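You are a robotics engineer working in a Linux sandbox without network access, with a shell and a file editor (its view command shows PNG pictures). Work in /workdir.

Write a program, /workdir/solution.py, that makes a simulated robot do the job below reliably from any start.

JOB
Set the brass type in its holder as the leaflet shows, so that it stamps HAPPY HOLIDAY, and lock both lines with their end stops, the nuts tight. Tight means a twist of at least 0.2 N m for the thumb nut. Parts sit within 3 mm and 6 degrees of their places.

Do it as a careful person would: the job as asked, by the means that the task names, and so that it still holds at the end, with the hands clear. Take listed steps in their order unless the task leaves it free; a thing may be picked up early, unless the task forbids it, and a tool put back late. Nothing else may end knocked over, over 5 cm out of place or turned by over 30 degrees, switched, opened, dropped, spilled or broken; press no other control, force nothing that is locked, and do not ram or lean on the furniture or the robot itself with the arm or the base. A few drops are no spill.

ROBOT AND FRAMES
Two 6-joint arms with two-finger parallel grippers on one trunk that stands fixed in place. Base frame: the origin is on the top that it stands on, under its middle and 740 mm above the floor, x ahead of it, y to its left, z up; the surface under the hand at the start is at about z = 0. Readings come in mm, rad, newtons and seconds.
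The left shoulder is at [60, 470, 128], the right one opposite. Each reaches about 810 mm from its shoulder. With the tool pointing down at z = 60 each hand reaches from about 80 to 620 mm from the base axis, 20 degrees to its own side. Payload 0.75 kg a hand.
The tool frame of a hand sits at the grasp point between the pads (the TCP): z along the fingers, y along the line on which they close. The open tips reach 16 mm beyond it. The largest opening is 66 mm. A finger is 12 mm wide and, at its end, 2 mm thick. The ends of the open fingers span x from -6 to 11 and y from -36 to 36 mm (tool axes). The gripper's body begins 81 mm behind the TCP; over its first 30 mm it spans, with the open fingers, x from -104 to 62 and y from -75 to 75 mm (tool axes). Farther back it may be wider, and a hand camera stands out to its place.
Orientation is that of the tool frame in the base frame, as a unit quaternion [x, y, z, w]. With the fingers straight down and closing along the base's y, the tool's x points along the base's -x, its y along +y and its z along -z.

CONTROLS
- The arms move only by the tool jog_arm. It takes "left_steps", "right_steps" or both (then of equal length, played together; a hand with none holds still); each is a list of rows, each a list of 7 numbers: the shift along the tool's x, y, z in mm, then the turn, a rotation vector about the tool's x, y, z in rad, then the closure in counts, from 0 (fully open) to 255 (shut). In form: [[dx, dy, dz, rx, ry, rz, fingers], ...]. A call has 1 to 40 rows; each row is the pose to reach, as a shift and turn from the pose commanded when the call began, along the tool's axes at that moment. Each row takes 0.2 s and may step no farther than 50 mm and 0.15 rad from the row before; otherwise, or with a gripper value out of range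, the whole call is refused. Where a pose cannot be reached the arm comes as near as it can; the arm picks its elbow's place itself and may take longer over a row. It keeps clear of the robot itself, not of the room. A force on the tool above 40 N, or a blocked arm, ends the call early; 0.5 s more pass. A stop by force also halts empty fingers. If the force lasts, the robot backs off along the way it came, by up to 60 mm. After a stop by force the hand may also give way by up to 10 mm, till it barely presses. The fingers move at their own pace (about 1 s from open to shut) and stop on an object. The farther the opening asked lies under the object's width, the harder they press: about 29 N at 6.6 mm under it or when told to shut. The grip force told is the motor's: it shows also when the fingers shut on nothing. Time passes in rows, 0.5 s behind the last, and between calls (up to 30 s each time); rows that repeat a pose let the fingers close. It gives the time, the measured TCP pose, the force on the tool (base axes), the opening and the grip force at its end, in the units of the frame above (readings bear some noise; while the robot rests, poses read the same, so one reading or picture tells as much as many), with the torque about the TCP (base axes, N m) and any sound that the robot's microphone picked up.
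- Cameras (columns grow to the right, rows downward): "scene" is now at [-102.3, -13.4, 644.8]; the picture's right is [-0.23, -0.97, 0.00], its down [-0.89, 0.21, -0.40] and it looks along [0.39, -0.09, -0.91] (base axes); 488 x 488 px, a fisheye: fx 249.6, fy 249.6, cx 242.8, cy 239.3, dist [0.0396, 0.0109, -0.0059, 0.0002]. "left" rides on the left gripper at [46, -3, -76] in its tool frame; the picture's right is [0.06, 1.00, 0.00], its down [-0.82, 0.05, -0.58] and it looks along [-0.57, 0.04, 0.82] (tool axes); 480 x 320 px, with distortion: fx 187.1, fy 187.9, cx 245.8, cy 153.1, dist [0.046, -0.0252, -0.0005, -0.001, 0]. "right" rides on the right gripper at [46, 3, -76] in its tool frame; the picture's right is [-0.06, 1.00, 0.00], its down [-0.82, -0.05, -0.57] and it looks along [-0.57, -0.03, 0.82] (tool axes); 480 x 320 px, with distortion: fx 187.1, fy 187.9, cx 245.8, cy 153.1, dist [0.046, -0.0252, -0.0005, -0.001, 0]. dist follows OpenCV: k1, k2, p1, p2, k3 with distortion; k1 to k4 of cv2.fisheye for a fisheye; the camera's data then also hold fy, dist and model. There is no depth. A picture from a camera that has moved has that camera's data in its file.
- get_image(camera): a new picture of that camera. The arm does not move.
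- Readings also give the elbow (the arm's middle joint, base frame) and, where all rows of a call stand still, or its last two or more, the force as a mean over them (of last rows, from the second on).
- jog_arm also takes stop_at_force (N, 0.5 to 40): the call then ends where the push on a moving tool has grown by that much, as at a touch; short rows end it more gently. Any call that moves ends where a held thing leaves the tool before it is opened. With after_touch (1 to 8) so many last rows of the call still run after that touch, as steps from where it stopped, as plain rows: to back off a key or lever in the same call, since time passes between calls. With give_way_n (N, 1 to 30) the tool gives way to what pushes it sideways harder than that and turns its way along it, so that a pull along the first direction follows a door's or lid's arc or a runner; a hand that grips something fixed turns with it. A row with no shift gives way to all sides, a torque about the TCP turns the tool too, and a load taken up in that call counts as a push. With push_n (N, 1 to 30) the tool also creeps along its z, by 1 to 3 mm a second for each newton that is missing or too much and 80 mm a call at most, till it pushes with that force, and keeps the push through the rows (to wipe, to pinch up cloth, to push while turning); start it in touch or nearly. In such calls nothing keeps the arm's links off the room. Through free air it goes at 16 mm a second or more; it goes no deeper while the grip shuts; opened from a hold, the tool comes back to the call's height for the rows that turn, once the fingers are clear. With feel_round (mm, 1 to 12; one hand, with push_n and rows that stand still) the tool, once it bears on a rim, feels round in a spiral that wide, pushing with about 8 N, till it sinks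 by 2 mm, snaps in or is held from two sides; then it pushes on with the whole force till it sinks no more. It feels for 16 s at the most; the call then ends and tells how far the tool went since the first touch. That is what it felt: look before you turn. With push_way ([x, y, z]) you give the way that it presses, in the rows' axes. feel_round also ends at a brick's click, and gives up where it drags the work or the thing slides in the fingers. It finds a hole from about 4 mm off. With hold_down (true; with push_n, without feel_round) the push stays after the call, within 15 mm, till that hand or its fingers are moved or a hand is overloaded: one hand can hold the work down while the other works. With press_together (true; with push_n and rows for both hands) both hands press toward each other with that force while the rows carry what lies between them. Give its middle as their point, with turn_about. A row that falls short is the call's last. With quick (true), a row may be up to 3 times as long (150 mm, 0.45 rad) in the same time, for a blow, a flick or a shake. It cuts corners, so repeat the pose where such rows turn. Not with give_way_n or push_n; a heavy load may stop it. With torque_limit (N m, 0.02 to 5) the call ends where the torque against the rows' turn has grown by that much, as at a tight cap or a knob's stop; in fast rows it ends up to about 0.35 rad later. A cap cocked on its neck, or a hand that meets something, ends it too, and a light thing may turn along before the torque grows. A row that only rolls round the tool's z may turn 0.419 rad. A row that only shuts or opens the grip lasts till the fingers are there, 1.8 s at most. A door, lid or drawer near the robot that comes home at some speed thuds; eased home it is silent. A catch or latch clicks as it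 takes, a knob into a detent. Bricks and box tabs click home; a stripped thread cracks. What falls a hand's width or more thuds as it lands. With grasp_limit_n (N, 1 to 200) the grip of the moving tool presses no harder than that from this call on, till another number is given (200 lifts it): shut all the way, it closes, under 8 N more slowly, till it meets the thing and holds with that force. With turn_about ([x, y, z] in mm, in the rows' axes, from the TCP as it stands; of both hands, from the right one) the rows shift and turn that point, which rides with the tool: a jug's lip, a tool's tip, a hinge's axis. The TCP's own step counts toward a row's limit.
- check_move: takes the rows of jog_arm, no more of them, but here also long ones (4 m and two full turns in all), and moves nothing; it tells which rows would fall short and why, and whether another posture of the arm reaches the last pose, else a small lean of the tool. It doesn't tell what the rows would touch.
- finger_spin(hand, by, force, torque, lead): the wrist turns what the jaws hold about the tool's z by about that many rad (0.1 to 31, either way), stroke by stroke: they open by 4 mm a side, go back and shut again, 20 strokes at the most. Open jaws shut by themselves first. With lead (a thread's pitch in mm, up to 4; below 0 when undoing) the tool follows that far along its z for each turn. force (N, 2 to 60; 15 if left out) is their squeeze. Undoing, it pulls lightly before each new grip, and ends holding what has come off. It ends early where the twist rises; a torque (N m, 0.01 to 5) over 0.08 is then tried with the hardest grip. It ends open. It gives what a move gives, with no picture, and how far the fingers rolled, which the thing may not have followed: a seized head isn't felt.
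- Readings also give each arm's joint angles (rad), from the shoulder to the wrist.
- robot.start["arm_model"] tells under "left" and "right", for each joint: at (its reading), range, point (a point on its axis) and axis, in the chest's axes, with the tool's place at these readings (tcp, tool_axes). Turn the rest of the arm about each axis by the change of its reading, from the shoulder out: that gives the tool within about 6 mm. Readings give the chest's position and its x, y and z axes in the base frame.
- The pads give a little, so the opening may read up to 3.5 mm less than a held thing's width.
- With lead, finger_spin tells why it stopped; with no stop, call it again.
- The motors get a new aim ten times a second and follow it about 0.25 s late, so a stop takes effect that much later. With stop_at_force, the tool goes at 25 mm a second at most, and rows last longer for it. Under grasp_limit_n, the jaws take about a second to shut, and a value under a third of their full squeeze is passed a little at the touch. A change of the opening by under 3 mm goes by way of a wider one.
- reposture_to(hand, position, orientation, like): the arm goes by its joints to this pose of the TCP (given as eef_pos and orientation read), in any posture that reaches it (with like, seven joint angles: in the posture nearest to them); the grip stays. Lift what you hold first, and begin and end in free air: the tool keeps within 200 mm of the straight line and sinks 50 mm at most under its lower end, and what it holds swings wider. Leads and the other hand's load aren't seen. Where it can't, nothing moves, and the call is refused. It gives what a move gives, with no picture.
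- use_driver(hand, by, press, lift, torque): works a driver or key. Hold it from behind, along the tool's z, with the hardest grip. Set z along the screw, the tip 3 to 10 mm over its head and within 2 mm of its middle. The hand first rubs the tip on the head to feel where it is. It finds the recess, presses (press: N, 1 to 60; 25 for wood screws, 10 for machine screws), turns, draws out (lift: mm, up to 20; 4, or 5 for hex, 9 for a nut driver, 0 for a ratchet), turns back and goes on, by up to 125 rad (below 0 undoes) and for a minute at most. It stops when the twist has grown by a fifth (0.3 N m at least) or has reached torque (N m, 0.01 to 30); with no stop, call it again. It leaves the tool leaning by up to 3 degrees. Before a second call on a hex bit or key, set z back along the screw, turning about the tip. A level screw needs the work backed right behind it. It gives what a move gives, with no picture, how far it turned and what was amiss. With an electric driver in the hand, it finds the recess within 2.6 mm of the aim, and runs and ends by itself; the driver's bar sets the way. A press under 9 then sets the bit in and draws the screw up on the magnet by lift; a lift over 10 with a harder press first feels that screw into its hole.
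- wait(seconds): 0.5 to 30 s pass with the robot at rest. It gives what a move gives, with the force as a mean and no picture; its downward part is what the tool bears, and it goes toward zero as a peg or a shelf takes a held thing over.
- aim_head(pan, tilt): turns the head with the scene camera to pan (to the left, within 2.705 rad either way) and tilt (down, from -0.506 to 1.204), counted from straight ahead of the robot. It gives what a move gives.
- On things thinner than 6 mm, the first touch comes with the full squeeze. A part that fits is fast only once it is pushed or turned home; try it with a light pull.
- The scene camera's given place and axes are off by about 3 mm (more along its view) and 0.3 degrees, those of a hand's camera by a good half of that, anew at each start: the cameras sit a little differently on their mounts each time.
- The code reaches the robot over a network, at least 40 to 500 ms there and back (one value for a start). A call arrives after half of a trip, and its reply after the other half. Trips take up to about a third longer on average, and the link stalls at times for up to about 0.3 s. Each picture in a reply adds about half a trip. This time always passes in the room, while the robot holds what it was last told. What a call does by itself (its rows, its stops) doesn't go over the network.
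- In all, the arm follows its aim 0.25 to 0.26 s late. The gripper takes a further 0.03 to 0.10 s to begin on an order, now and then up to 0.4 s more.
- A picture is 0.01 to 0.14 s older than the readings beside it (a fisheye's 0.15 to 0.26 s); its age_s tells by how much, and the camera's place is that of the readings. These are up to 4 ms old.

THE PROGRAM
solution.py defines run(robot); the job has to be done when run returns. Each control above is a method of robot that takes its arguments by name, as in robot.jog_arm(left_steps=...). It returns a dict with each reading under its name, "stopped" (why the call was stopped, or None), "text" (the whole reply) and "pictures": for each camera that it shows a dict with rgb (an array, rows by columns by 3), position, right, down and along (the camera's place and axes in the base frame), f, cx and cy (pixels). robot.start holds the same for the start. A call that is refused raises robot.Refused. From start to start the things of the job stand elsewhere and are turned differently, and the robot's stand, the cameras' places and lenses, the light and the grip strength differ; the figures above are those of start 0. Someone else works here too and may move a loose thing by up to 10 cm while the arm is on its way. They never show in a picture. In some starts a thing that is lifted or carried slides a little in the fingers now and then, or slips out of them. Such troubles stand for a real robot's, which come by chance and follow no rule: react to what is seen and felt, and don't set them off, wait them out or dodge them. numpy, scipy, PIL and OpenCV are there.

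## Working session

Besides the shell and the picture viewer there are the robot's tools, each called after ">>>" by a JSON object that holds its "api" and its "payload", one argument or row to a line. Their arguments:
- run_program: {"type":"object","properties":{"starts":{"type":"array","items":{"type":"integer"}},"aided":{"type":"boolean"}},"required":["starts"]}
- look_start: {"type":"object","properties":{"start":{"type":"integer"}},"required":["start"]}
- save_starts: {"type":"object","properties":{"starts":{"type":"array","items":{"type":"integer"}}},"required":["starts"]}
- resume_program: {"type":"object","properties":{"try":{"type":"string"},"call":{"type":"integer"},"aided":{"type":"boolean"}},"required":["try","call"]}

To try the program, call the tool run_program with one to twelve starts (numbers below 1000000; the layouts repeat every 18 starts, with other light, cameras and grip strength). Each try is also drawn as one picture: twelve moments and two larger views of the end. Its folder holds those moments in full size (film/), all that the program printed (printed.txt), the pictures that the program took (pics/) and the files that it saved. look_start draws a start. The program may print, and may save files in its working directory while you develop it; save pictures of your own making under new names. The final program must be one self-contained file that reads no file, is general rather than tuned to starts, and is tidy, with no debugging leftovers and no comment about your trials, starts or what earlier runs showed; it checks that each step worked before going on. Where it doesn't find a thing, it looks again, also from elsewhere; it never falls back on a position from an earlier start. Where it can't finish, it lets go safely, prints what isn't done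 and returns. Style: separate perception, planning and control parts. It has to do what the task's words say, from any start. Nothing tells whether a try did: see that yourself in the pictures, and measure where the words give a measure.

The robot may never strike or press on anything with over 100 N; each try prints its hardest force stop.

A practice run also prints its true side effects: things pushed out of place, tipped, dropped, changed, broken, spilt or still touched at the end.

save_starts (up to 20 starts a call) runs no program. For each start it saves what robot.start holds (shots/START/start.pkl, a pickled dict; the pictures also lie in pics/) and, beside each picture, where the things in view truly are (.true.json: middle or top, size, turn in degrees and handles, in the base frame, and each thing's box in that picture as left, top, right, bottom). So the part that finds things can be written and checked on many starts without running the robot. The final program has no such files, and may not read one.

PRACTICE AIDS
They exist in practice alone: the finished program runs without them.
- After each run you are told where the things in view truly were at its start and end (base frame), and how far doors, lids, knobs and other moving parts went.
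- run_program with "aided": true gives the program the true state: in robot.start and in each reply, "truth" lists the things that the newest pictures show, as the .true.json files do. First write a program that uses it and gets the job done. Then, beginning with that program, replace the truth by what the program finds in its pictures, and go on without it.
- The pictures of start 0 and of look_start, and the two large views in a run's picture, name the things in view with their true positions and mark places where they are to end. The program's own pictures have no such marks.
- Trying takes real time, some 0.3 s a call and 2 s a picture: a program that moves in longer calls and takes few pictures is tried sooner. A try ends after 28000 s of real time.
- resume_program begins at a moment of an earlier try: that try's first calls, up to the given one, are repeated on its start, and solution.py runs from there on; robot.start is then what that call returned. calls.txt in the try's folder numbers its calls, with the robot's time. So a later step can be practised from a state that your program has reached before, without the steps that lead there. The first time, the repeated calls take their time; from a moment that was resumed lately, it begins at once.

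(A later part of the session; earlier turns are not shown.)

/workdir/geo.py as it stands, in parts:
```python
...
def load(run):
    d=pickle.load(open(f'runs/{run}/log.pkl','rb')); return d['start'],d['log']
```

```bash
cd /workdir; cat src/1_common.py src/2_pictures.py
```

```text
"""Sets brass type in its holder to stamp HAPPY HOLIDAY and locks both lines.

Lengths are in mm, angles in rad, poses are 4 x 4 matrices in the base frame.
"""
import itertools
from collections import namedtuple
from dataclasses import dataclass

import cv2
import numpy as np
from scipy.optimize import least_squares
from scipy.spatial.transform import Rotation

# =============================================================================
# The job and its things
# =============================================================================

# The holder's frame lies on the table, under the middle of the end bar's inner face. Its x
# runs along the channels toward that bar, its y away from the robot. Each line is given, as
# in the leaflet, from the bar on, with the y of its channel.
LINES = (("*HAPPY*", 25.0), ("HOLIDAY", -25.0))
PLATE_SIZE, PLATE_MIDDLE, PLATE_TOP = (242.0, 119.0), -79.0, 12.0
RAIL_LENGTH, RAIL_TOP = 130.0, 18.0
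STUD_X, STUD_TOP = -146.4, 30.0
TRAY_FLOOR, TRAY_RIM = 5.0, 11.0
LEAFLET_WIDTH, LEAFLET_HEIGHT, LEAFLET_LEAN = 420.0, 258.0, np.radians(30)
NUT_TORQUE, NUT_PITCH = 0.3, 1.0

# A part's frame lies in the middle of its top, with z up. Parts are set with the holder's axes.
TYPE_WIDTH = {"*": 14, "A": 18, "D": 17, "E": 15, "H": 17, "I": 10, "L": 14, "N": 18, "O": 18,
              "P": 15, "Y": 16}
SIZE = {kind: (width, 22.0, 23.0) for kind, width in TYPE_WIDTH.items()}
SIZE.update(stop=(70.0, 21.0, 10.0), nut=(26.0, 26.0, 12.0), block=(24.0, 24.0, 23.0))
SAME_WHEN_TURNED = {"*", "H", "I", "N", "O", "stop"}
GLYPH_RELIEF = 3.0

SIDES = ("left", "right")
FINGERTIP = 16.0


def rot(axis, angle):
    c, s = np.cos(angle), np.sin(angle)
    return np.array({"x": [[1, 0, 0], [0, c, -s], [0, s, c]],
                     "y": [[c, 0, s], [0, 1, 0], [-s, 0, c]],
                     "z": [[c, -s, 0], [s, c, 0], [0, 0, 1]]}[axis], float)


def frame(position=(0, 0, 0), rotation=None):
    pose = np.eye(4)
    pose[:3, 3] = position
    if rotation is not None:
        pose[:3, :3] = rotation
    return pose


def level(x, y, z, yaw):
    return frame((x, y, z), rot("z", yaw))


def raised(pose, height):
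    return frame((0, 0, height)) @ pose


def inverse(pose):
    return frame(-pose[:3, :3].T @ pose[:3, 3], pose[:3, :3].T)


def carry(pose, points):
    """The points of a frame, in the frame in which its pose is given."""
    return np.asarray(points, float) @ pose[:3, :3].T + pose[:3, 3]


def yaw_of(pose):
    return np.arctan2(pose[1, 0], pose[0, 0])


def wrap(angle, period=2 * np.pi):
    return (angle + period / 2) % period - period / 2


def turn_vector(rotation):
    return Rotation.from_matrix(rotation).as_rotvec()


def turn_matrix(vector):
    return Rotation.from_rotvec(vector).as_matrix()


def apart(a, b):
    """The distance of two points, seen from above."""
    return np.hypot(a[0] - b[0], a[1] - b[1])


def box_corners(pose, size):
    return carry(pose, np.array(list(itertools.product((-.5, .5), (-.5, .5), (-1, 0)))) * size)


class Chain:
    """An arm's kinematics: waist, shoulder, elbow, forearm roll, wrist pitch and wrist roll."""

    JOINTS = [0, 1, 3, 4, 5, 6]

    def __init__(self, start, side):
        model = start["arm_model"][side]
        chest = np.round(start["chest position"])
        points = np.array(model["point"])[self.JOINTS] + chest
        tool = frame(model["tcp"] + chest, squared(np.transpose(model["tool_axes"])))
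        roll_sign = np.sign(model["axis"][0][2])
        self.signs = np.array([roll_sign, 1, 1, roll_sign, 1, roll_sign])
        self.limits = np.sort(np.array(model["range"])[self.JOINTS] * self.signs[:, None]).T
        self.shoulder = points[1]
        self.upper = np.linalg.norm(points[2] - points[1])
        self.crank = np.arccos((points[2, 2] - points[1, 2]) / self.upper) - model["at"][1]
        self.fore = np.linalg.norm(points[4] - points[2])
        self.hand = np.linalg.norm(tool[:3, 3] - points[4])
        self.mount = inverse(tool) @ picture_pose(start["pictures"][side])

    def links(self, q):
        """The tool's pose, and a point on each joint's axis with that axis."""
        waist = rot("z", q[0])
        fore = waist @ rot("y", q[1] + q[2])
        rolled = fore @ rot("z", q[3])
        tool = rolled @ rot("y", q[4]) @ rot("z", q[5])
        elbow = self.shoulder + self.upper * waist @ rot("y", q[1] + self.crank)[:, 2]
        wrist = elbow + self.fore * fore[:, 2]
        points = np.array([self.shoulder, self.shoulder, elbow, wrist, wrist, wrist])
        axes = np.array([waist[:, 2], waist[:, 1], waist[:, 1], fore[:, 2], rolled[:, 1],
                         tool[:, 2]])
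        return frame(wrist + self.hand * tool[:, 2], tool), points, axes

    def pose(self, q):
        return self.links(q)[0]

    def jacobian(self, q, point=(0, 0, 0)):
        """How a point of the tool shifts and the tool turns with each joint."""
        tool, points, axes = self.links(q)
        return np.vstack([np.cross(axes, carry(tool, point) - points).T, axes.T])

    def joints(self, pose):
        """The posture with the elbow up that gives a pose; the arm is stretched beyond reach."""
        x, y, z = pose[:3, 3] - self.hand * pose[:3, 2] - self.shoulder
        span = np.sqrt(x * x + y * y + z * z)
        cosine = (span ** 2 - self.upper ** 2 - self.fore ** 2) / (2 * self.upper * self.fore)
        bend = np.arccos(np.clip(cosine, -1, 1))
        lean = np.arccos(z / span) - np.arctan2(self.fore * np.sin(bend),
                                                self.upper + self.fore * np.cos(bend))
        waist = np.arctan2(y, x)
        w = (rot("z", waist) @ rot("y", lean + bend)).T @ pose[:3, :3]
        return np.array([waist, lean - self.crank, bend + self.crank, np.arctan2(w[1, 2], w[0, 2]),
                         np.arccos(np.clip(w[2, 2], -1, 1)), np.arctan2(w[2, 1], -w[2, 0])])

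    def at_ease(self, q):
        """Whether a posture keeps off the joints' limits and off a straight elbow or wrist."""
        return bool(np.all(q > self.limits[0] + 0.1) and np.all(q < self.limits[1] - 0.1)
                    and q[2] > self.crank + 0.33 and q[4] > 0.35 and abs(q[3]) < 1.3)


def squared(axes):
    """The rotation nearest to three rounded axes."""
    u, _, v = np.linalg.svd(axes)
    return u @ v


def picture_pose(picture):
    axes = np.transpose([picture["right"], picture["down"], picture["along"]])
    return frame(picture["position"], squared(axes))
# =============================================================================
# Perception: pictures
# =============================================================================

TABLE_COLOUR = np.array([90, 150, 115], np.float32)


def sample(image, pixels):
    """An image's values at any array of (column, row) pairs."""
    count = pixels[..., 0].size
    padded = np.zeros((count + -count % 256, 2), np.float32)
    padded[:count] = pixels.reshape(-1, 2)
    values = cv2.remap(image, padded.reshape(-1, 256, 2), None, cv2.INTER_LINEAR,
                       borderMode=cv2.BORDER_REPLICATE)
    return values.reshape(-1, *image.shape[2:])[:count].reshape(pixels.shape[:-1] + image.shape[2:])


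def disc(diameter):
    return cv2.getStructuringElement(cv2.MORPH_ELLIPSE, (diameter, diameter))


def opened(mask, diameter):
    return cv2.morphologyEx(mask.astype(np.uint8), cv2.MORPH_OPEN, disc(diameter)) > 0


def grown(mask, diameter):
    return cv2.dilate(mask.astype(np.uint8), disc(diameter)) > 0


def regions(mask):
    """The (column, row) pairs of each connected region, the largest first."""
    count, labels = cv2.connectedComponents(mask.astype(np.uint8))
    found = [np.argwhere(labels == label)[:, ::-1] for label in range(1, count)]
    return sorted(found, key=len, reverse=True)


def grid(half_x, half_y, step):
    """Points in a frame's x-y plane, in rows along x."""
    x, y = (np.arange(-round(half / step), round(half / step) + 1) * step
            for half in (half_x, half_y))
    return np.stack([*np.meshgrid(x, y), np.zeros((len(y), len(x)))], -1)


class Picture:
    """A picture with its camera's lens and pose."""

    def __init__(self, data):
        self.pose = picture_pose(data)
        self.focal = np.array([data["f"], data.get("fy", data["f"])])
        self.centre = np.array([data["cx"], data["cy"]])
        self.lens = np.array(data["dist"], float)
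        self.fisheye = data["model"] == "fisheye"
        self.rgb = np.asarray(data["rgb"], np.float32) + 4
        red, green, blue = np.moveaxis(self.rgb, -1, 0)
        self.channel = {"light": 0.35 * red + 0.6 * green + 0.05 * blue, "yellow": red - blue}

    def project(self, points):
        x, y, z = np.moveaxis(carry(inverse(self.pose), points), -1, 0)
        if self.fisheye:
            radius = np.hypot(x, y) + 1e-9
            angle = np.arctan2(radius, z)
            scale = angle * np.polyval([*self.lens[3::-1], 1], angle ** 2) / radius
            return np.stack([x * scale, y * scale], -1) * self.focal + self.centre
        z = np.maximum(z, 0.55 * np.hypot(x, y) + 1e-9)
        x, y = x / z, y / z
        k1, k2, p1, p2, k3 = self.lens
        r2 = x * x + y * y
        scale = 1 + r2 * (k1 + r2 * (k2 + r2 * k3))
        return np.stack([x * scale + 2 * p1 * x * y + p2 * (r2 + 2 * x * x),
                         y * scale + 2 * p2 * x * y + p1 * (r2 + 2 * y * y)],
                        -1) * self.focal + self.centre

    def read(self, image, points):
        return sample(image, self.project(points))


class HandPicture(Picture):
    """A hand camera's picture. Its pose is put right by the Atlas."""

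    def __init__(self, data, side, chain, opening):
        super().__init__(data)
        self.side, self.opening, self.mount = side, opening, chain.mount
        self.joints = chain.joints(self.pose @ inverse(chain.mount))

    def range_to(self, point):
        return np.linalg.norm(point - self.pose[:3, 3])

    def shows(self, points):
        """Whether all these points lie in the picture and clear of the fingers."""
        pixels = self.project(points)
        eye = self.mount[:3, 3]
        rays = carry(inverse(self.pose), points) @ self.mount[:3, :3].T
        past_the_tips = -rays[:, 0] < 0.41 * rays[:, 2]
        to_fingers_back = np.minimum(1, (eye[0] + 8) / np.maximum(-rays[:, 0], 1))
        between = np.abs(eye[1] + rays[:, 1] * to_fingers_back) < self.opening / 2
        return bool(np.all(past_the_tips | between) and np.all(pixels > 1)
                    and np.all(pixels < np.array(self.rgb.shape[1::-1]) - 2))

    def on_plane(self, pixels, height):
        """Where the rays of some pixels meet a level plane; rays that run flat are left out."""
        matrix = np.vstack([np.c_[np.diag(self.focal), self.centre], [0, 0, 1]])
        flat = cv2.undistortPoints(pixels.astype(float)[:, None], matrix, self.lens)[:, 0]
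        rays = np.c_[flat, np.ones(len(flat))] @ self.pose[:3, :3].T
        rays = rays[rays[:, 2] < -0.45 * np.linalg.norm(rays, axis=1)]
        return self.pose[:3, 3] + rays * (height - self.pose[2, 3]) / rays[:, 2:]


# =============================================================================
# Perception: flat patterns (glyphs, the holder's words, the holes of stops and nuts)
# =============================================================================

Match = namedtuple("Match", "kind pose score")


class Pattern:
    """A drawing in a frame's x-y plane, compared with pictures within a window."""

    STEP, HALF = 0.1, 300

    def __init__(self, kind, window, channel="light", ground=0.0):
        self.kind, self.window, self.channel = kind, window, channel
        self.image = np.full((2 * self.HALF + 1,) * 2, ground, np.float32)
        self.blurred = {}

    def _cells(self, points):
        return np.round((np.array(points, float) / self.STEP + self.HALF) * 16).astype(np.int32)

    def stroke(self, lines, width, value=1.0):
        cv2.polylines(self.image, [self._cells(line) for line in lines], False, value,
                      round(width / self.STEP), shift=4)
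        return self

    def fill(self, outline, value=1.0):
        cv2.fillPoly(self.image, [self._cells(outline)], value, shift=4)
        return self

    def values(self, points, blur):
        blur = round(blur, 1)
        if blur not in self.blurred:
            self.blurred[blur] = cv2.GaussianBlur(self.image, (0, 0), blur / self.STEP)
        return sample(self.blurred[blur], points[..., :2] / self.STEP + self.HALF)

    def outline(self, pose):
        return box_corners(pose, (2 * self.window[0], 2 * self.window[1], 0))

    def _blur(self, picture, pose):
        pixels = 0.7 if self.channel == "light" else 1.3
        return max(0.3, pixels * picture.range_to(pose[:3, 3]) / picture.focal[0])

    def search(self, picture, pose, reach):
        """The best match among shifts of up to `reach` in the pattern's own plane."""
        step = 0.5
        drawn = self.values(grid(*self.window, step), self._blur(picture, pose))
        points = grid(self.window[0] + reach, self.window[1] + reach, step)
        seen = picture.read(picture.channel[self.channel], carry(pose, points))
        scores = cv2.matchTemplate(seen, drawn, cv2.TM_CCOEFF_NORMED)
        best = np.unravel_index(scores.argmax(), scores.shape)
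        y, x = (np.array(best) - (np.array(scores.shape) - 1) / 2) * step
        return Match(self.kind, pose @ frame((x, y, 0)), scores.max())

    def fit(self, picture, pose, free=(0, 1, 2, 5)):
        """Refines a pose. `free` picks from the shifts along and turns about its own axes."""
        local = grid(*self.window, 0.5).reshape(-1, 3)
        drawn = self.values(local, self._blur(picture, pose)).astype(float)
        lighting = np.linalg.qr(np.c_[np.ones(len(local)), local[:, :2], drawn])[0]
        shading, figure = lighting[:, :3], lighting[:, 3]
        image = picture.channel[self.channel]
        layers = np.dstack([image, *np.gradient(image)[::-1]])
        free = list(free)
        for _ in range(15):
            pixels = picture.project(carry(pose, local))
            seen = sample(layers, pixels).astype(float)
            by_shift = np.stack([np.sum((picture.project(carry(pose, local + 0.1 * axis)) - pixels)
                                        * seen[:, 1:], 1) / 0.1 for axis in np.eye(3)], 1)
            columns = np.c_[seen[:, 0], np.c_[by_shift, np.cross(local, by_shift)][:, free]]
            columns -= shading @ (shading.T @ columns)
            gain = figure @ columns
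            score = gain[0] / (np.linalg.norm(columns[:, 0]) + 1e-9) * np.sign(figure @ drawn)
            if score < 0.2:
                break
            slopes = columns[:, 1:] - np.outer(columns[:, 0], gain[1:] / gain[0])
            step = np.zeros(6)
            step[free] = np.linalg.lstsq(slopes, gain[0] * figure - columns[:, 0], rcond=1e-6)[0]
            step /= max(1, np.linalg.norm(step[:3]) / 5, np.linalg.norm(step[3:]) / 0.15)
            pose = pose @ frame(step[:3], turn_matrix(step[3:]))
            if np.linalg.norm(step[:3]) < 0.02 and np.linalg.norm(step[3:]) < 0.002:
                break
        return Match(self.kind, pose, score)


def arc(x, y, radius_x, radius_y, first=0, last=360):
    angles = np.radians(np.linspace(first, last, 33))
    return list(zip(x + radius_x * np.cos(angles), y + radius_y * np.sin(angles)))


# The strokes of each sign as it reads, in a square from -1 to 1.
STROKES = {
    "<": [[(1, .65), (-1, -.1), (1, -.85)]],
    "A": [[(-1, -1), (0, 1), (1, -1)], [(-.7, -.4), (.7, -.4)]],
    "D": [[(-1, -1), (-1, 1), *arc(-.34, 0, 1.34, 1, 90, -90), (-1, -1)]],
    "E": [[(1, 1), (-1, 1), (-1, -1), (1, -1)], [(-1, 0), (.6, 0)]],
    "F": [[(1, 1), (-1, 1), (-1, -1)], [(-1, 0), (.7, 0)]],
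    "H": [[(-1, -1), (-1, 1)], [(1, -1), (1, 1)], [(-1, 0), (1, 0)]],
    "I": [[(0, -1), (0, 1)], [(-1, 1), (1, 1)], [(-1, -1), (1, -1)]],
    "L": [[(-1, 1), (-1, -1), (1, -1)]],
    "N": [[(-1, -1), (-1, 1), (1, -1), (1, 1)]],
    "O": [arc(0, 0, 1, 1)],
    "P": [[(-1, -1), (-1, 1), *arc(0, .42, 1, .58, 90, -90), (-1, -.16)]],
    "R": [[(-1, -1), (-1, 1), *arc(0, .48, .9, .52, 90, -90), (-1, -.04)], [(0, -.04), (1, -1)]],
    "S": [arc(0, .52, .9, .48, 40, 270) + arc(0, -.48, 1, .52, 90, -145)],
    "T": [[(-1, 1), (1, 1)], [(0, 1), (0, -1)]],
    "Y": [[(-1, 1), (0, -.1), (1, 1)], [(0, -.1), (0, -1)]],
}
GLYPH_HALF_WIDTH = {"A": 6.0, "D": 5.78, "E": 4.5, "H": 5.76, "I": 2.14, "L": 4.3, "N": 6.5,
                    "O": 6.23, "P": 4.73, "Y": 5.48}
STAR = [(0, 8.5), (2, 2), (6.2, 0), (2, -2), (0, -8.5), (-2, -2), (-6.2, 0), (-2, 2)]

# The words on the holder's middle rail: each sign with the x of its left and right side.
RAIL_WORDS = (
    (("E", -111.35, -107.9), ("N", -106.05, -102.55), ("D", -100.35, -96.65)),
    (("<", -90.85, -87.45), ("<", -86.3, -82.85), ("<", -81.75, -78.3)),
    (("F", -72.65, -69.3), ("I", -67.55, -67.55), ("R", -65.5, -61.85), ("S", -60.0, -56.6),
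     ("T", -55.2, -51.4)),
    (("L", -47.7, -44.8), ("E", -43.2, -39.8), ("T", -38.5, -34.7), ("T", -33.8, -29.9),
     ("E", -28.5, -25.1), ("R", -23.2, -19.5)),
)


def glyph_pattern(kind):
    pattern = Pattern(kind, (TYPE_WIDTH[kind] / 2 - 0.5, 10.0))
    if kind == "*":
        return pattern.fill(STAR)
    mirrored = (-GLYPH_HALF_WIDTH[kind], 7.22)
    return pattern.stroke([np.multiply(line, mirrored) for line in STROKES[kind]], 2.8)


def word_pattern(word):
    """A word's pattern, and its place in the holder's frame."""
    first, last = word[0][1], word[-1][2]
    middle = (first + last) / 2
    pattern = Pattern("holder", ((last - first) / 2 + 2, 5.0), ground=1.0)
    for sign, left, right in word:
        scale, shift = ((right - left) / 2, 2.35), ((left + right) / 2 - middle, 0)
        pattern.stroke([np.multiply(line, scale) + shift for line in STROKES[sign]], 0.7, 0.0)
    return pattern, np.array([middle, 0, RAIL_TOP])


GLYPHS = {kind: glyph_pattern(kind) for kind in TYPE_WIDTH}
WORDS = [word_pattern(word) for word in RAIL_WORDS]
NUT = Pattern("nut", (15.0, 15.0), "yellow").fill(arc(0, 0, 12.7, 12.7)).fill(arc(0, 0, 3, 3), 0.3)
STOP = (Pattern("stop", (22.0, 14.0), ground=1.0).stroke([[(-35, 0), (35, 0)]], 21.0, 0.4)
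        .fill(arc(0, 0, 3.5, 3.5), 0.1))
STOP_HOLE = Pattern("stop", (7.0, 7.0), ground=1.0).fill(arc(0, 0, 3.5, 3.5), 0.0)


class GlyphReader:
    """Finds the standing pieces of type in a hand camera's picture."""

    STEP, RADIUS, PLAY = 0.9, 15, 4

    def __init__(self):
        points = grid(*[self.RADIUS * self.STEP] * 2, self.STEP)
        self.inside = np.linalg.norm(points, axis=-1) <= self.RADIUS * self.STEP
        self.labels, drawings, windows = [], [], []
        for kind, pattern in GLYPHS.items():
            for yaw in np.radians(np.arange(0, 180 if kind in SAME_WHEN_TURNED else 360, 10)):
                local = points[self.inside] @ rot("z", yaw)
                window = np.all(np.abs(local[:, :2]) < np.add(pattern.window, 0.8), 1)
                drawn = pattern.values(local, 0.8)
                drawn = (drawn - drawn[window].mean()) * window
                self.labels.append((kind, yaw))
                drawings.append(drawn / np.linalg.norm(drawn))
                windows.append(window)
        self.drawings, self.windows = np.float32(drawings).T, np.float32(windows).T

    def read(self, picture, height=26.0):
        found = []
        for spot in self._bright_spots(picture, height):
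            fits = [GLYPHS[guess.kind].fit(picture, guess.pose)
                    for guess in self._guesses(picture, spot)]
            best = max(fits, key=lambda match: match.score, default=None)
            if (best and best.score > 0.87 and abs(best.pose[2, 3] - height) < 35
                    and picture.shows(GLYPHS[best.kind].outline(best.pose))
                    and all(apart(best.pose[:3, 3], other.pose[:3, 3]) > 8 for other in found)):
                found.append(best)
        return found

    @staticmethod
    def _bright_spots(picture, height):
        light = picture.channel["light"]
        ground = cv2.morphologyEx(light, cv2.MORPH_OPEN, disc(13))
        red, green, blue = np.moveaxis(picture.rgb, -1, 0)
        bright = ((light > 1.7 * ground) & (light > 0.85 * np.percentile(light, 80))
                  & (red > 0.85 * green) & (green > 1.08 * blue))
        for pixels in regions(grown(bright, 3)):
            points = picture.on_plane(pixels, height)
            if len(points) > 25:
                middle, size, _ = cv2.minAreaRect(np.float32(points[:, :2]))
                spot = np.array([*middle, height])
                if 10 < max(size) < 38 and picture.range_to(spot) < 250:
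                    yield spot

    def _guesses(self, picture, spot):
        """The few kinds that fit best near a spot, each with its rough pose."""
        points = spot + grid(*[(self.RADIUS + self.PLAY) * self.STEP] * 2, self.STEP)
        patch = picture.read(picture.channel["light"], points)
        shifted = np.lib.stride_tricks.sliding_window_view(patch - patch.mean(), self.inside.shape)
        seen = shifted[:, :, self.inside].reshape(-1, self.inside.sum())
        spread = seen ** 2 @ self.windows - (seen @ self.windows) ** 2 / self.windows.sum(0)
        scores = seen @ self.drawings / np.sqrt(np.maximum(spread, 1))
        shifts = grid(*[self.PLAY * self.STEP] * 2, self.STEP).reshape(-1, 3)
        guesses = {}
        for label in np.argsort(-scores.max(0))[:12]:
            kind, yaw = self.labels[label]
            score = scores[:, label].max()
            if kind not in guesses and score > max(0.45, scores.max() - 0.15):
                pose = level(*(spot + shifts[scores[:, label].argmax()]), yaw)
                guesses[kind] = Match(kind, pose, score)
        return list(guesses.values())[:3]


def find_hardware(picture, kind, pose, reach):
    """A stop or a nut that lies within `reach` of a pose, or None."""
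    if kind == "nut":
        match = NUT.fit(picture, NUT.search(picture, pose, reach).pose, free=(0, 1))
        face = picture.read(picture.rgb, carry(match.pose, np.c_[arc(0, 0, 8, 8), np.zeros(33)]))
        good = match.score > 0.85 and np.all(face[:, 0] > 1.5 * face[:, 2])
        return match if good and picture.shows(NUT.outline(match.pose)) else None
    turned = [STOP.search(picture, pose @ level(0, 0, 0, yaw), reach)
              for yaw in np.radians((-12, -6, 0, 6, 12))]
    bar = STOP.fit(picture, max(turned, key=lambda match: match.score).pose, free=(1, 5))
    hole = STOP_HOLE.search(picture, bar.pose, 4).pose
    along = STOP_HOLE.fit(picture, hole, free=(0, 1))
    good = bar.score > 0.75 and along.score > 0.75
    return along if good and picture.shows(STOP.outline(along.pose)) else None


def find_words(picture, holder, reach):
    """The holder's words that a picture shows, as (place in the holder's frame, match)."""
    found = []
    for pattern, place in WORDS:
        pose = holder @ frame(place)
        if picture.range_to(pose[:3, 3]) < 190 and picture.shows(pattern.outline(pose)):
            match = pattern.fit(picture, pattern.search(picture, pose, reach).pose, free=(0, 1))
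            if match.score > 0.7 and picture.shows(pattern.outline(match.pose)):
                found.append((place, match))
    shifts = np.array([match.pose[:3, 3] - carry(holder, place) for place, match in found])
    agreeing = [word for word, shift in zip(found, shifts)
                if np.sum(np.linalg.norm(shifts - shift, axis=1) < 2.0) > 1]
    return found if reach < 4 else agreeing
```

```bash
cd /workdir; cat src/3_table.py
```

```text
# =============================================================================
# Perception: the whole table, from the head's camera
# =============================================================================

class TableView:
    """What the head's camera shows, drawn as a map: holder, trays, leaflet and loose things."""

    CELL, HEIGHT = 2.0, 9.0
    MIDDLE, HALF = (300.0, 0.0), (500.0, 800.0)

    def __init__(self, picture):
        self.points = grid(*self.HALF, self.CELL) + (*self.MIDDLE, self.HEIGHT)
        rgb = picture.read(picture.rgb, self.points)
        near = np.hypot(self.points[..., 0] - 250, self.points[..., 1]) < 400
        rgb *= TABLE_COLOUR / np.median(rgb[near & (rgb[..., 1] > 1.2 * rgb[..., 0])], 0)
        red, green, blue = np.moveaxis(np.log(rgb), -1, 0)
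        self.light = green - np.log(TABLE_COLOUR[1])
        self.yellow = cv2.GaussianBlur((red + green) / 2 - blue, (0, 0), 1.5)
        self.bare = (red - green < -0.3) & (self.yellow < 0.2)
        self.grey = (red - green > -0.3) & (self.yellow < 0.2)
        self.holder = self._holder()
        self.trays = [(pose, size) for pose, size in self._rectangles(opened(self.yellow > 0.22, 33))
                      if 170 < size[0] < 240 and 105 < size[1] < 160]
        self.on_holder = self._cells([] if self.holder is None else
                                     [(self.holder @ frame((PLATE_MIDDLE, 0, 0)), PLATE_SIZE)], 4)
        self.on_trays = self._cells(self.trays, 2)
        self.clutter = opened(~(self.bare | self.on_holder | self.on_trays), 27)
        self.leaflet = self._leaflet(picture.pose[:3, 3])
        ground = cv2.blur(np.float32(self.bare | self.on_holder | self.on_trays), (41, 41))
        self.on_table = (ground > 0.45) & ~grown(self.clutter, 7)
        self.things = self._brass() + self._stops()

    def _rectangles(self, mask):
        """The pose and size of the rectangle round each region, its longer side along x."""
        for cells in regions(mask):
            points = np.float32(self.points[cells[:, 1], cells[:, 0], :2])
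            corners = cv2.boxPoints(cv2.minAreaRect(points))
            short, long = sorted(np.diff(corners[:3], axis=0), key=np.linalg.norm)
            size = np.linalg.norm([long, short], axis=1) + self.CELL
            yield level(*corners.mean(0), 0, np.arctan2(long[1], long[0])), size

    def _cells(self, rectangles, margin):
        cells = np.zeros(self.light.shape, bool)
        for pose, size in rectangles:
            local = carry(inverse(pose), self.points)[..., :2]
            cells |= np.all(np.abs(local) < np.divide(size, 2) + margin, -1)
        return cells

    def _holder(self):
        plate = np.uint8(~self.bare & (self.yellow < 0.2) & (self.light > -0.75))
        for pose, size in self._rectangles(opened(cv2.morphologyEx(plate, cv2.MORPH_CLOSE, disc(19))
                                                  & ~self.bare, 31)):
            if np.all(np.abs(size - PLATE_SIZE) < 22):
                yaw = wrap(yaw_of(pose) + np.pi / 2, np.pi) - np.pi / 2
                return level(*pose[:3, 3], yaw) @ frame((-PLATE_MIDDLE, 0, 0))
        return None

    def _leaflet(self, eye):
        """The middle of the leaflet's foot, with x pointing into it."""
        white = self.grey & (self.light > 0.1) & (self.points[..., 0] > 200)
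        cells = max(regions(self.clutter), key=lambda cells: white[cells[:, 1], cells[:, 0]].sum())
        rows = np.unique(cells[:, 1])
        front = self.points[rows, [cells[cells[:, 1] == row, 0].min() for row in rows]]
        x, y = (eye + (front - eye) * eye[2] / (eye[2] - self.HEIGHT))[:, :2].T
        lines = [np.polyfit(y[[first, first + 60]], x[[first, first + 60]], 1)
                 for first in range(0, len(y) - 60, 5)]
        foot = max((np.abs(np.polyval(line, y) - x) < 5 for line in lines), key=np.sum, default=[])
        if np.sum(foot) * self.CELL < 0.6 * LEAFLET_WIDTH:
            return None
        line = np.polyfit(y[foot], x[foot], 1)
        middle = (y[foot].min() + y[foot].max()) / 2
        return level(np.polyval(line, middle), middle, 0, -np.arctan(line[0]))

    def _brass(self):
        """Blocks of brass: type or nuts, which a hand's camera has yet to tell apart."""
        wood = np.median(self.yellow[self.on_trays]) if self.trays else 0
        excess = np.maximum(self.yellow - np.where(self.on_trays, wood, 0.05), 0)
        excess = cv2.GaussianBlur(np.float32(excess), (0, 0), 2.5)
        peaks = (excess > 0.12) & (excess >= cv2.dilate(excess, disc(17))) & self.on_table
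        return [("block", frame((*point[:2], 0))) for point in self.points[peaks]]

    def _stops(self):
        found = []
        for limit in (-0.55, -0.4, -0.25):
            dark = self.grey & (self.light < np.where(self.on_holder, -0.6, limit))
            for pose, size in self._rectangles(opened(dark & self.on_table, 7)):
                if (56 < size[0] < 90 and 14 < size[1] < 40
                        and all(apart(pose[:3, 3], other[:3, 3]) > 20 for other in found)):
                    found.append(pose)
        return [("stop", pose) for pose in found]

    def bare_spots(self, radius):
        """Points of the table with nothing on it within a radius."""
        room = cv2.distanceTransform(np.uint8(~opened(~self.bare, 5)), cv2.DIST_L2, 5) * self.CELL
        return self.points[::10, ::10, :2][room[::10, ::10] > radius]
```

```bash
cd /workdir; cat src/4_atlas.py; cat t18.py
```

```text
# =============================================================================
# Perception: where everything is, and where the arms truly are
# =============================================================================

@dataclass(eq=False)
class Part:
    """A thing that rests level: x, y, the height of its top, and its yaw."""
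    kind: str
    state: np.ndarray
    size: tuple = None
    posture: str = "standing"
    prior: np.ndarray = None
    doubt: np.ndarray = None

    def __post_init__(self):
        self.state = np.array(self.state, float)
        self.size = self.size or SIZE.get(self.kind)

    @classmethod
    def at(cls, kind, pose, **more):
        return cls(kind, [*pose[:3, 3], yaw_of(pose)], **more)

    @property
    def pose(self):
        return level(*self.state)


Sighting = namedtuple("Sighting", "side joints mark place seen weights")


class Atlas:
    """Fits the things' poses and the arms' reading errors to all that the hands' cameras saw.

    An arm's errors are the offsets of its six joints and the shift and turn of its camera.
    """

    ERROR_DOUBT = np.r_[np.radians([1, 1, 1, 3, 3, 3]), [1.3] * 3, np.radians([0.2] * 3)]

    def __init__(self, chains):
        self.chains = chains
        self.errors = {side: np.zeros(12) for side in SIDES}
        self.reader = GlyphReader()
        self.table = self.holder = None
        self.hints = []
        self.parts = []
        self.seated = []
        self.marks = []
        self.sightings = []
        self.covariance = np.diag(np.tile(self.ERROR_DOUBT, 2) ** 2)

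    def offsets(self, side):
        return self.errors[side][:6]

    def take_table(self, table):
        """Takes in a view from the head: forgets parts that are gone, and notes unknown things."""
        self.table = table
        if self.holder is None:
            self.holder = Part.at("holder", table.holder)
            self._add_mark(self.holder, (6, 6, 0.1, 0.03))
        self.parts = [part for part in self.parts if part.kind != "block" and any(
            apart(part.state, pose[:3, 3]) < 22 for _, pose in table.things)]
        self.hints = [Part(kind, [*pose[:2, 3], self.ground(pose[:3, 3])[0] + SIZE[kind][2],
                                  yaw_of(pose)])
                      for kind, pose in table.things if not self.is_seated(pose[:3, 3])]

    def is_seated(self, point):
        return any(np.all(np.abs(carry(inverse(part.pose), point)[:2])
                          < np.divide(part.size[:2], 2) + 10) for part in self.seated)

    def unexplained(self):
        """The things in the head's view for which no part is known."""
        hints, parts = list(self.hints), list(self.parts)
        for hint, part in sorted(itertools.product(hints, parts),
                                 key=lambda pair: apart(pair[0].state, pair[1].state)):
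            if hint in hints and part in parts and apart(hint.state, part.state) < 24:
                hints.remove(hint)
                parts.remove(part)
        return hints

    def forget(self, part):
        self.parts = [other for other in self.parts if other is not part]

    def ground(self, point):
        """The height of what lies under a point, and its doubt."""
        def depth(pose, size):
            return np.min(np.divide(size, 2) - np.abs(carry(inverse(pose), point[:3])[:2]))
        if depth(self.holder.pose @ frame((PLATE_MIDDLE, 0, 0)), PLATE_SIZE) > 0:
            return (PLATE_TOP + RAIL_TOP) / 2, 5.0
        inside = max((depth(*tray) for tray in self.table.trays), default=-np.inf)
        if -12 < inside < 18:
            return TRAY_FLOOR / 2, 3.0
        return TRAY_FLOOR * (inside > 0), 0.3

    def camera_pose(self, side, joints):
        errors, chain = self.errors[side], self.chains[side]
        return (chain.pose(joints + errors[:6]) @ frame(errors[6:9]) @ chain.mount
                @ frame(rotation=turn_matrix(errors[9:])))

    def correct(self, picture):
        picture.pose = self.camera_pose(picture.side, picture.joints)

    def absorb(self, picture):
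        """Takes in a hand camera's picture, and returns the loose parts that it shows."""
        self.correct(picture)
        glyphs = [match for match in self.reader.read(picture)
                  if not self.is_seated(match.pose[:3, 3])]
        seen = self._enter(picture, glyphs)
        hardware = []
        for thing in self.parts + self.unexplained():
            kind = {"block": "nut"}.get(thing.kind, thing.kind)
            pose = level(*thing.state[:2], self.ground(thing.state)[0] + SIZE[kind][2],
                         thing.state[3])
            if (kind in ("nut", "stop") and picture.range_to(pose[:3, 3]) < 200
                    and picture.shows(pose[None, :3, 3])):
                match = find_hardware(picture, kind, pose, 15)
                if match and not self.is_seated(match.pose[:3, 3]) and all(
                        apart(match.pose[:3, 3], other.pose[:3, 3]) > 15
                        for other in hardware + glyphs):
                    hardware.append(match)
        seen += self._enter(picture, hardware)
        self._enter_words(picture)
        return seen

    def _enter(self, picture, matches):
        """Ties each match to the part that it fits, or to a new part."""
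        seen, matches = [], [(match, self._sighting(picture, match)) for match in matches]
        for match, sighting in sorted(matches, key=lambda pair: sum(
                part.kind == pair[0].kind for part in self.parts)):
            known = [(self._surprise(sighting._replace(mark=part)), index, part)
                     for index, part in enumerate(self.parts)
                     if part.kind == match.kind and part in self.marks and part not in seen]
            if known and min(known)[0] < 5.0:
                part = min(known)[2]
            else:
                part = Part.at(match.kind, self.camera_pose(picture.side, picture.joints)
                               @ sighting.seen)
                self.parts = [other for other in self.parts
                              if other in seen or apart(other.state, part.state) > 16] + [part]
                self._add_mark(part, (100, 100, 3, 1))
            self.sightings.append(sighting._replace(mark=part))
            seen.append(part)
            if known and self._spread(sighting._replace(mark=part)) > 3:
                self._solve()
        if matches:
            self._solve()
            self.correct(picture)
        return seen

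    def _enter_words(self, picture):
        middle = np.array([-RAIL_LENGTH / 2, 0, RAIL_TOP])
        probe = self._sighting(picture, Match("holder", self.holder.pose @ frame(middle), 1))
        reach = np.clip(4 * self._spread(probe._replace(mark=self.holder, place=middle)), 2.5, 25)
        words = find_words(picture, self.holder.pose, round(reach * 2) / 2)
        self.sightings += [self._sighting(picture, match)._replace(mark=self.holder, place=place)
                           for place, match in words]
        if words:
            self._solve()
            self.correct(picture)

    def words_seen(self, side):
        return sum(each.mark is self.holder and each.side == side for each in self.sightings)

    def _add_mark(self, part, doubt):
        part.prior, part.doubt = part.state.copy(), np.array(doubt, float)
        self.marks.append(part)
        self.covariance = np.pad(self.covariance, (0, 4))
        self.covariance[-4:, -4:] = np.diag(part.doubt ** 2)

    @staticmethod
    def _sighting(picture, match):
        """A match in the camera's frame, weighted across the ray, along it and in yaw."""
        seen = inverse(picture.pose) @ match.pose
        distance = np.linalg.norm(seen[:3, 3])
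        ray = seen[:3, 3] / distance
        across = np.cross((0, 1, 0), ray)
        across /= np.linalg.norm(across)
        sideways = np.hypot(0.3 * distance / picture.focal[0], 0.15)
        is_type = match.kind in TYPE_WIDTH
        weights = np.zeros((4, 4))
        weights[:3, :3] = [across / sideways, np.cross(ray, across) / sideways,
                           ray * is_type / (0.025 * distance)]
        weights[3, 3] = (is_type or match.kind == "stop") / np.radians(1.5)
        return Sighting(picture.side, picture.joints, None, np.zeros(3), seen, weights)

    def _linearised(self, sighting):
        """A sighting's weighted misfit, its slopes, and the unknowns that these belong to."""
        side, mark = sighting.side, sighting.mark
        tool, points, axes = self.chains[side].links(sighting.joints + self.offsets(side))
        camera = self.camera_pose(side, sighting.joints)
        place = carry(mark.pose, sighting.place)
        x, y, z = local = carry(inverse(camera), place)
        lever = place - mark.state[:3]
        to_camera = camera[:3, :3].T
        slopes = np.zeros((4, 16))
        slopes[:3, :6] = -to_camera @ np.cross(axes, place - points).T
        slopes[:3, 6:9] = -to_camera @ tool[:3, :3]
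        slopes[:3, 9:12] = [[0, -z, y], [z, 0, -x], [-y, x, 0]]
        slopes[:3, 12:15] = to_camera
        slopes[:3, 15] = to_camera @ (-lever[1], lever[0], 0)
        slopes[3, :6], slopes[3, 9:12], slopes[3, 15] = -axes[:, 2], -camera[2, :3], 1
        period = np.pi if mark.kind in SAME_WHEN_TURNED else 2 * np.pi
        misfit = np.r_[local - sighting.seen[:3, 3],
                       wrap(mark.state[3] - yaw_of(camera @ sighting.seen), period)]
        unknowns = np.r_[12 * SIDES.index(side) + np.arange(12),
                         24 + 4 * self.marks.index(mark) + np.arange(4)]
        return sighting.weights @ misfit, sighting.weights @ slopes, unknowns

    def _surprise(self, sighting):
        """How many standard deviations a sighting lies from what was expected."""
        misfit, slopes, unknowns = self._linearised(sighting)
        expected = slopes @ self.covariance[np.ix_(unknowns, unknowns)] @ slopes.T + 2 * np.eye(4)
        return np.sqrt(misfit @ np.linalg.solve(expected, misfit))

    def _spread(self, sighting):
        """How far from its expected place a mark may show, as a standard deviation."""
        _, slopes, unknowns = self._linearised(sighting)
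        slopes = slopes[:2] / np.linalg.norm(sighting.weights[0])
        return np.sqrt(np.trace(slopes @ self.covariance[np.ix_(unknowns, unknowns)] @ slopes.T))

    def _solve(self):
        for part in self.parts:
            if part in self.marks:
                height, part.doubt[2] = self.ground(part.state)
                part.prior[2] = height + part.size[2]
        doubt = np.concatenate([self.ERROR_DOUBT] * 2 + [mark.doubt for mark in self.marks])
        prior = np.concatenate([np.zeros(24)] + [mark.prior for mark in self.marks])
        for iteration in range(8):
            state = np.concatenate([*self.errors.values()] + [mark.state for mark in self.marks])
            normal, gradient = np.diag(doubt ** -2), (state - prior) / doubt ** 2
            for index, sighting in enumerate(self.sightings):
                misfit, slopes, unknowns = self._linearised(sighting)
                fresh = iteration == 0 and index >= len(self.sightings) - 12
                weight = 1.0 if fresh else 1 / (1 + misfit @ misfit / 16)
                normal[np.ix_(unknowns, unknowns)] += weight * slopes.T @ slopes
                gradient[unknowns] += weight * slopes.T @ misfit
            self.covariance = np.linalg.inv(normal)
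            step = -self.covariance @ gradient
            state += step
            self.errors = dict(zip(SIDES, state[:24].reshape(2, 12)))
            for mark, values in zip(self.marks, state[24:].reshape(-1, 4)):
                mark.state = values
            if np.abs(step[:24] / doubt[:24]).max() < 0.05 and np.abs(step[24:]).max() < 3:
                break
import pickle,time,sys
from prog import *
np.set_printoptions(suppress=True,linewidth=170,precision=2)
d=pickle.load(open('runs/004_start0/log.pkl','rb')); st=d['start']; L=d['log']+pickle.load(open('runs/005_start0/log.pkl','rb'))['log']
chains={s:Chain(st,s) for s in SIDES}; A=Atlas(chains); A.take_table(TableView(Picture(st['pictures']['scene'])))
print(len(A.hints),A.holder.state)
for i,e in enumerate(e for e in L if e['kind']=='pic'):
    t=time.time(); p=HandPicture(e['pic'],e['side'],chains[e['side']],e['rep'][e['side']+'_opening']); w=A.words_seen(e['side']); seen=A.absorb(p)
    if i%int(sys.argv[1])==0: print(i,e['side'][0],e['tag'],'%.1fs'%(time.time()-t),[q.kind for q in seen],'words',A.words_seen(e['side'])-w,'parts',len(A.parts),len(A.marks),'unexpl',len(A.unexplained()),np.degrees(A.offsets(e['side'])),A.holder.state[:3])
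for s in SIDES: print(np.degrees(A.errors[s][:6]),A.errors[s][6:9],np.degrees(A.errors[s][9:]))
for p in A.parts:
    T=min(st['truth'],key=lambda t:apart(t['centre'],p.state)); print(p.kind,T['name'][-6:],p.state[:2]-T['centre'][:2],'%.1f'%p.state[2],'%.1f'%wrap(np.degrees(p.state[3])-T['yaw'],180),sum(s.mark is p for s in A.sightings))
for k in sorted(set(s.mark.kind for s in A.sightings)):
    R=np.array([A._linearised(s)[0] for s in A.sightings if s.mark.kind==k]); print(k,len(R),R.mean(0),R.std(0))
for pat,pl in WORDS:
    R=[]
    for s in A.sightings:
        if s.mark is A.holder and s.place[0]==pl[0]:
            c=A.camera_pose(s.side,s.joints); P=(c@s.seen)[:3,3]; P=c[:3,3]+(P-c[:3,3])*(18-c[2,3])/(P[2]-c[2,3]); R.append(carry(inverse(A.holder.pose),P)-pl)
    print(pl,len(R),np.mean(R,0),np.std(R,0))
print(A.holder.state,np.degrees(A.holder.state[3]))
```

View /workdir/start0/pics/000_scene.png

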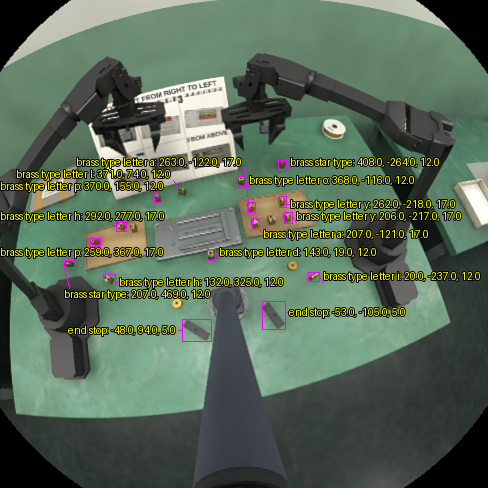

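```bash
cd /workdir; cat t17.py; cat explore.py; cat solution.py; ls runs shots/0 shots/0/pics; python3 - <<'E'
import pickle
s=pickle.load(open('shots/0/start.pkl','rb'))
print(s.keys())
print(s['arm_model']['left'])
E
cat shots/0/pics/*scene*.true.json | head -60
```

```text
import pickle,json,time
from prog import *
ims=[]
pics=[(s,pickle.load(open(f'shots/{s}/start.pkl','rb'))['pictures']['scene']) for s in range(18)]
for s in (4,9): pics.append((s,[e for e in pickle.load(open(f'runs/006_start{s}/log.pkl','rb'))['log'] if e['kind']=='scene'][0]['pic']))
for s,d in pics:
    t=time.time(); p=Picture(d); V=TableView(p); t=time.time()-t
    T=json.load(open(f'shots/{s}/pics/000_scene.true.json'))['things']
    errs=[]; miss=[]
    for th in T:
        if 'brass' in th['name'] or 'stop' in th['name']:
            k='stop' if 'stop' in th['name'] else 'block'
            e=min([(apart(P[:3,3],th['centre']),P) for kk,P in V.things if kk==k] or [(99,0)],key=lambda x:x[0])
            (errs if e[0]<20 else miss).append(round(e[0]) if e[0]<20 else (th['name'][-6:],th['centre'][:2]))
    print(s,'%.1fs'%t,{k:sum(kk==k for kk,_ in V.things) for k in('block','nut','stop')},len(V.trays),'maxerr',max(errs),miss,None if V.holder is None else np.r_[V.holder[:2,3],np.degrees(yaw_of(V.holder))].round(1),V.leaflet is not None)
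    im=np.clip(p.read(p.rgb,V.points)[...,::-1],0,255).astype(np.uint8).copy()
    px=lambda P:tuple(int(v) for v in (P[:2]-V.points[0,0,:2])/2)
    for k,P in V.things: cv2.circle(im,px(P[:3,3]),9,dict(block=(0,0,255),nut=(255,0,0),stop=(255,0,255))[k],2)
    def box(P,sz):
        c=box_corners(P,(*sz,0))[[0,2,6,4]]; cv2.polylines(im,[np.array([px(x) for x in c])],True,(0,255,255),1)
    for P,sz in V.trays: box(P,sz)
    if V.holder is not None: box(V.holder@frame((PLATE_MIDDLE,0,0)),PLATE_SIZE)
    if V.leaflet is not None: box(V.leaflet@frame((20,0,0)),(40,420))
    for x in V.bare_spots(45): cv2.circle(im,px(x),1,(255,255,255),-1)
    ims.append(cv2.resize(np.rot90(im[::-1],1)[:,::-1][:,::-1] if 0 else im.transpose(1,0,2)[::-1,::-1],None,fx=.62,fy=.62,interpolation=cv2.INTER_AREA))
cv2.imwrite('v/a.png',np.vstack([np.hstack(ims[i:i+4]) for i in range(0,20,4)]))
import numpy as np, os, sys, pickle
from scipy.spatial.transform import Rotation as Rot

def down(yaw=0.0, pitch=0.0):
    return Rot.from_euler('z', yaw, degrees=True).as_matrix() @ Rot.from_euler('y', pitch, degrees=True).as_matrix() @ np.diag([-1.,1,-1])
LOG=[]
class Arm:
    def __init__(s, robot, side):
        s.r, s.side = robot, side
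        s.p = np.array(robot.start[side+'_eef_pos'], float)
        s.R = Rot.from_quat(robot.start[side+'_orientation']).as_matrix()
        s.g = 0; s.rep = robot.start
    def go(s, p, R, hold=2, quiet=True, **kw):
        d = s.R.T @ (np.array(p, float)-s.p); w = Rot.from_matrix(s.R.T @ R).as_rotvec()
        n = int(max(1, np.ceil(np.linalg.norm(d)/30), np.ceil(np.linalg.norm(w)/0.12)))
        rows = [[*(d*k/n), *(w*k/n), s.g] for k in range(1, n+1)]
        rows += [rows[-1]]*hold
        rep = s.r.jog_arm(**{s.side+'_steps': [[float(x) for x in r] for r in rows]}, **kw)
        s.p, s.R = np.array(p, float), R
        m = np.array(rep[s.side+'_eef_pos']); Rm = Rot.from_quat(rep[s.side+'_orientation']).as_matrix()
        if not quiet or rep['stopped'] or np.linalg.norm(m-s.p)>12:
            print(s.side, 'cmd', s.p, 'err', (m-s.p).round(1), np.degrees(Rot.from_matrix(Rm @ R.T).as_rotvec()).round(1), rep['stopped'], rep[s.side+'_contact_force'], rep['time_s'])
        s.rep = rep
        LOG.append(dict(kind='move', side=s.side, p=s.p.copy(), R=s.R.copy(), rep={k:v for k,v in rep.items() if k not in('truth',)}))
        return rep
    def pic(s, tag=''):
        rep = s.r.get_image(camera=s.side)
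        LOG.append(dict(kind='pic', side=s.side, tag=tag, pic=rep['pictures'][s.side], rep={k:v for k,v in s.rep.items() if k not in('truth','pictures')}, truth=rep.get('truth')))
def save(robot):
    pickle.dump(dict(start=robot.start, log=LOG), open('log.pkl','wb'))
import sys, pickle, re; sys.path.insert(0,'/workdir')
from chain import *
def run(robot):
    side='left'; C=Chain(robot.start,side)
    T=frame([250,350,200],rot('y',np.pi)); q=C.joints(T)
    robot.reposture_to(hand='right',position=[200,-600,220],orientation=[0,1,0,0],like=robot.start['right_joint angles'])
    robot.reposture_to(hand=side,position=T[:3,3].tolist(),orientation=[0,1,0,0],like=np.insert(q*C.signs,2,0).tolist())
    def chk(Ts):
        rows=[]
        for X in Ts:
            D=np.linalg.inv(T)@X; rows.append([*D[:3,3].tolist(),*Rotation.from_matrix(D[:3,:3]).as_rotvec().tolist(),0])
        r=robot.check_move(left_steps=rows); return r
    first=True
    for yaw in (0,-90,-178,-45):
        R=rot('z',np.radians(yaw))@rot('y',np.pi)
        for z in (20,80):
            out=[]
            for x in (-140,-110,-80,-50,-20,10,40,70,100,130):
                ys=list(range(200,-1,-8)); r=chk([frame([x,y,z],R) for y in ys])
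                k=r.get('left hand would fall short')
                if k and first: print(str(k)[:600]); first=False
                out.append((x,str(k)[:110] if k else None))
            pickle.dump(out,open(f'o_{yaw}_{z}.pkl','wb'))
    robot.aim_head(pan=0,tilt=1.204); robot.get_image(camera='scene')
    X=frame([160,300,130],rot('z',-2.05)@rot('y',np.pi-.35))
    robot.reposture_to(hand=side,position=X[:3,3].tolist(),orientation=Rotation.from_matrix(X[:3,:3]).as_quat().tolist(),like=np.insert(C.joints(X)*C.signs,2,0).tolist()); robot.get_image(camera='left')
    X=frame([0,280,130],rot('z',-1.57)@rot('y',np.pi-.35))
    robot.reposture_to(hand=side,position=X[:3,3].tolist(),orientation=Rotation.from_matrix(X[:3,:3]).as_quat().tolist(),like=np.insert(C.joints(X)*C.signs,2,0).tolist()); robot.get_image(camera='left')
runs:
002_start4
003_start0
004_start0
005_start0
006_start4
006_start9
007_start0
007_start4
007_start9
008_start9

shots/0:
pics
start.pkl

shots/0/pics:
000_left.json
000_left.png
000_left.true.json
000_right.json
000_right.png
000_right.true.json
000_scene.json
000_scene.png
000_scene.true.json
dict_keys(['stopped', 'text', 'time_s', 'left_eef_pos', 'left_orientation', 'left_contact_force', 'left_ft_torque', 'left_opening', 'left_gripper_force', 'left_joint angles', 'left_elbow', 'right_eef_pos', 'right_orientation', 'right_contact_force', 'right_ft_torque', 'right_opening', 'right_gripper_force', 'right_joint angles', 'right_elbow', 'chest position', 'chest axes', 'head pan, tilt', 'pictures', 'arm_model'])
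{'at': [0.90722, 0.31276, 0.0, 1.02643, 0.0007, 1.81898, 0.90216], 'range': [[-3.05433, 3.05433], [-1.81514, 1.22173], [0.0, 0.0], [0.03491, 3.10669], [-3.05433, 3.05433], [-1.8326, 2.19911], [-3.05433, 3.05433]], 'point': [[60.0, 470.0, -48.0], [60.0, 470.0, 0.0], [60.0, 470.0, 0.0], [151.7, 352.7, 267.2], [271.6, 199.3, 313.1], [331.6, 122.6, 336.1], [330.5, 123.9, 231.3]], 'axis': [[0.0, 0.0, -1.0], [0.7878, 0.6159, 0.0], [0.0, 0.0, 0.0], [0.7878, 0.6159, 0.0], [-0.5995, 0.7667, -0.2296], [0.7879, 0.6158, -0.0006], [0.0106, -0.0126, 0.9999]], 'slides': [False, False, False, False, False, False, False], 'tcp': [329.5, 125.1, 136.3], 'tool_axes': [[-0.9999, 0.0044, 0.0099], [0.0045, 0.9999, 0.0125], [-0.0098, 0.0126, -0.9999]]}
{"time_s": 0.0, "things": [{"name": "brass star type", "centre": [408.0, -264.0, 12.0], "size": [14.0, 22.0, 23.0], "yaw": -48.0, "tilt": 0, "foot_top_z": [0.0, 23.0], "box": [278, 160, 286, 169]}, {"name": "brass type letter h", "centre": [292.0, 277.0, 17.0], "size": [17.0, 22.0, 23.0], "yaw": -44.0, "tilt": 0, "foot_top_z": [5.0, 28.0], "box": [116, 222, 126, 231]}, {"name": "brass type letter a", "centre": [207.0, -121.0, 17.0], "size": [18.0, 22.0, 23.0], "yaw": -91.0, "tilt": 0, "foot_top_z": [5.0, 28.0], "box": [252, 218, 259, 229]}, {"name": "brass type letter p", "centre": [259.0, 367.0, 17.0], "size": [15.0, 22.0, 23.0], "yaw": -12.0, "tilt": 0, "foot_top_z": [5.0, 28.0], "box": [90, 238, 100, 246]}, {"name": "brass type letter p", "centre": [370.0, 155.0, 12.0], "size": [15.0, 22.0, 23.0], "yaw": -92.0, "tilt": 0, "foot_top_z": [0.0, 23.0], "box": [154, 193, 161, 202]}, {"name": "brass type letter y", "centre": [206.0, -217.0, 17.0], "size": [16.0, 22.0, 23.0], "yaw": -91.0, "tilt": 0, "foot_top_z": [5.0, 28.0], "box": [284, 212, 292,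 223]}, {"name": "brass star type", "centre": [207.0, 469.0, 12.0], "size": [14.0, 22.0, 23.0], "yaw": 166.0, "tilt": 0, "foot_top_z": [0.0, 23.0], "box": [64, 260, 75, 267]}, {"name": "brass type letter h", "centre": [132.0, 325.0, 12.0], "size": [17.0, 22.0, 23.0], "yaw": 146.0, "tilt": 0, "foot_top_z": [0.0, 23.0], "box": [103, 274, 115, 285]}, {"name": "brass type letter o", "centre": [368.0, -116.0, 12.0], "size": [18.0, 22.0, 23.0], "yaw": 147.0, "tilt": 0, "foot_top_z": [0.0, 23.0], "box": [237, 176, 245, 186]}, {"name": "brass type letter l", "centre": [371.0, 74.0, 12.0], "size": [14.0, 22.0, 23.0], "yaw": -29.0, "tilt": 0, "foot_top_z": [0.0, 23.0], "box": [177, 187, 187, 197]}, {"name": "brass type letter i", "centre": [20.0, -237.0, 12.0], "size": [10.0, 22.0, 23.0], "yaw": 15.0, "tilt": 0, "foot_top_z": [0.0, 23.0], "box": [308, 272, 319, 281]}, {"name": "brass type letter d", "centre": [143.0, 19.0, 12.0], "size": [17.0, 22.0, 23.0], "yaw": -94.0, "tilt": 0, "foot_top_z": [0.0, 23.0], "box": [207, 249, 215, 260]}, {"name": "brass type letter a", "centre": [263.0, -122.0, 17.0], "size": [18.0, 22.0, 23.0], "yaw": -91.0, "tilt": 0, "foot_top_z": [5.0, 28.0], "box": [248, 202, 255, 212]}, {"name": "brass type letter y", "centre": [262.0, -218.0, 17.0], "size": [16.0, 22.0, 23.0], "yaw": -91.0, "tilt": 0, "foot_top_z": [5.0, 28.0], "box": [279, 196, 286, 207]}, {"name": "end stop", "centre": [-48.0, 94.0, 5.0], "size": [70.0, 21.0, 10.0], "yaw": 48.0, "tilt": 0, "foot_top_z": [0.0, 10.0], "box": [182, 319, 211, 341]}, {"name": "end stop", "centre": [-53.0, -105.0, 5.0], "size": [70.0, 21.0, 10.0], "yaw": 21.0, "tilt": 0, "foot_top_z": [0.0, 10.0], "box": [262, 301, 285, 329]}]}
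```

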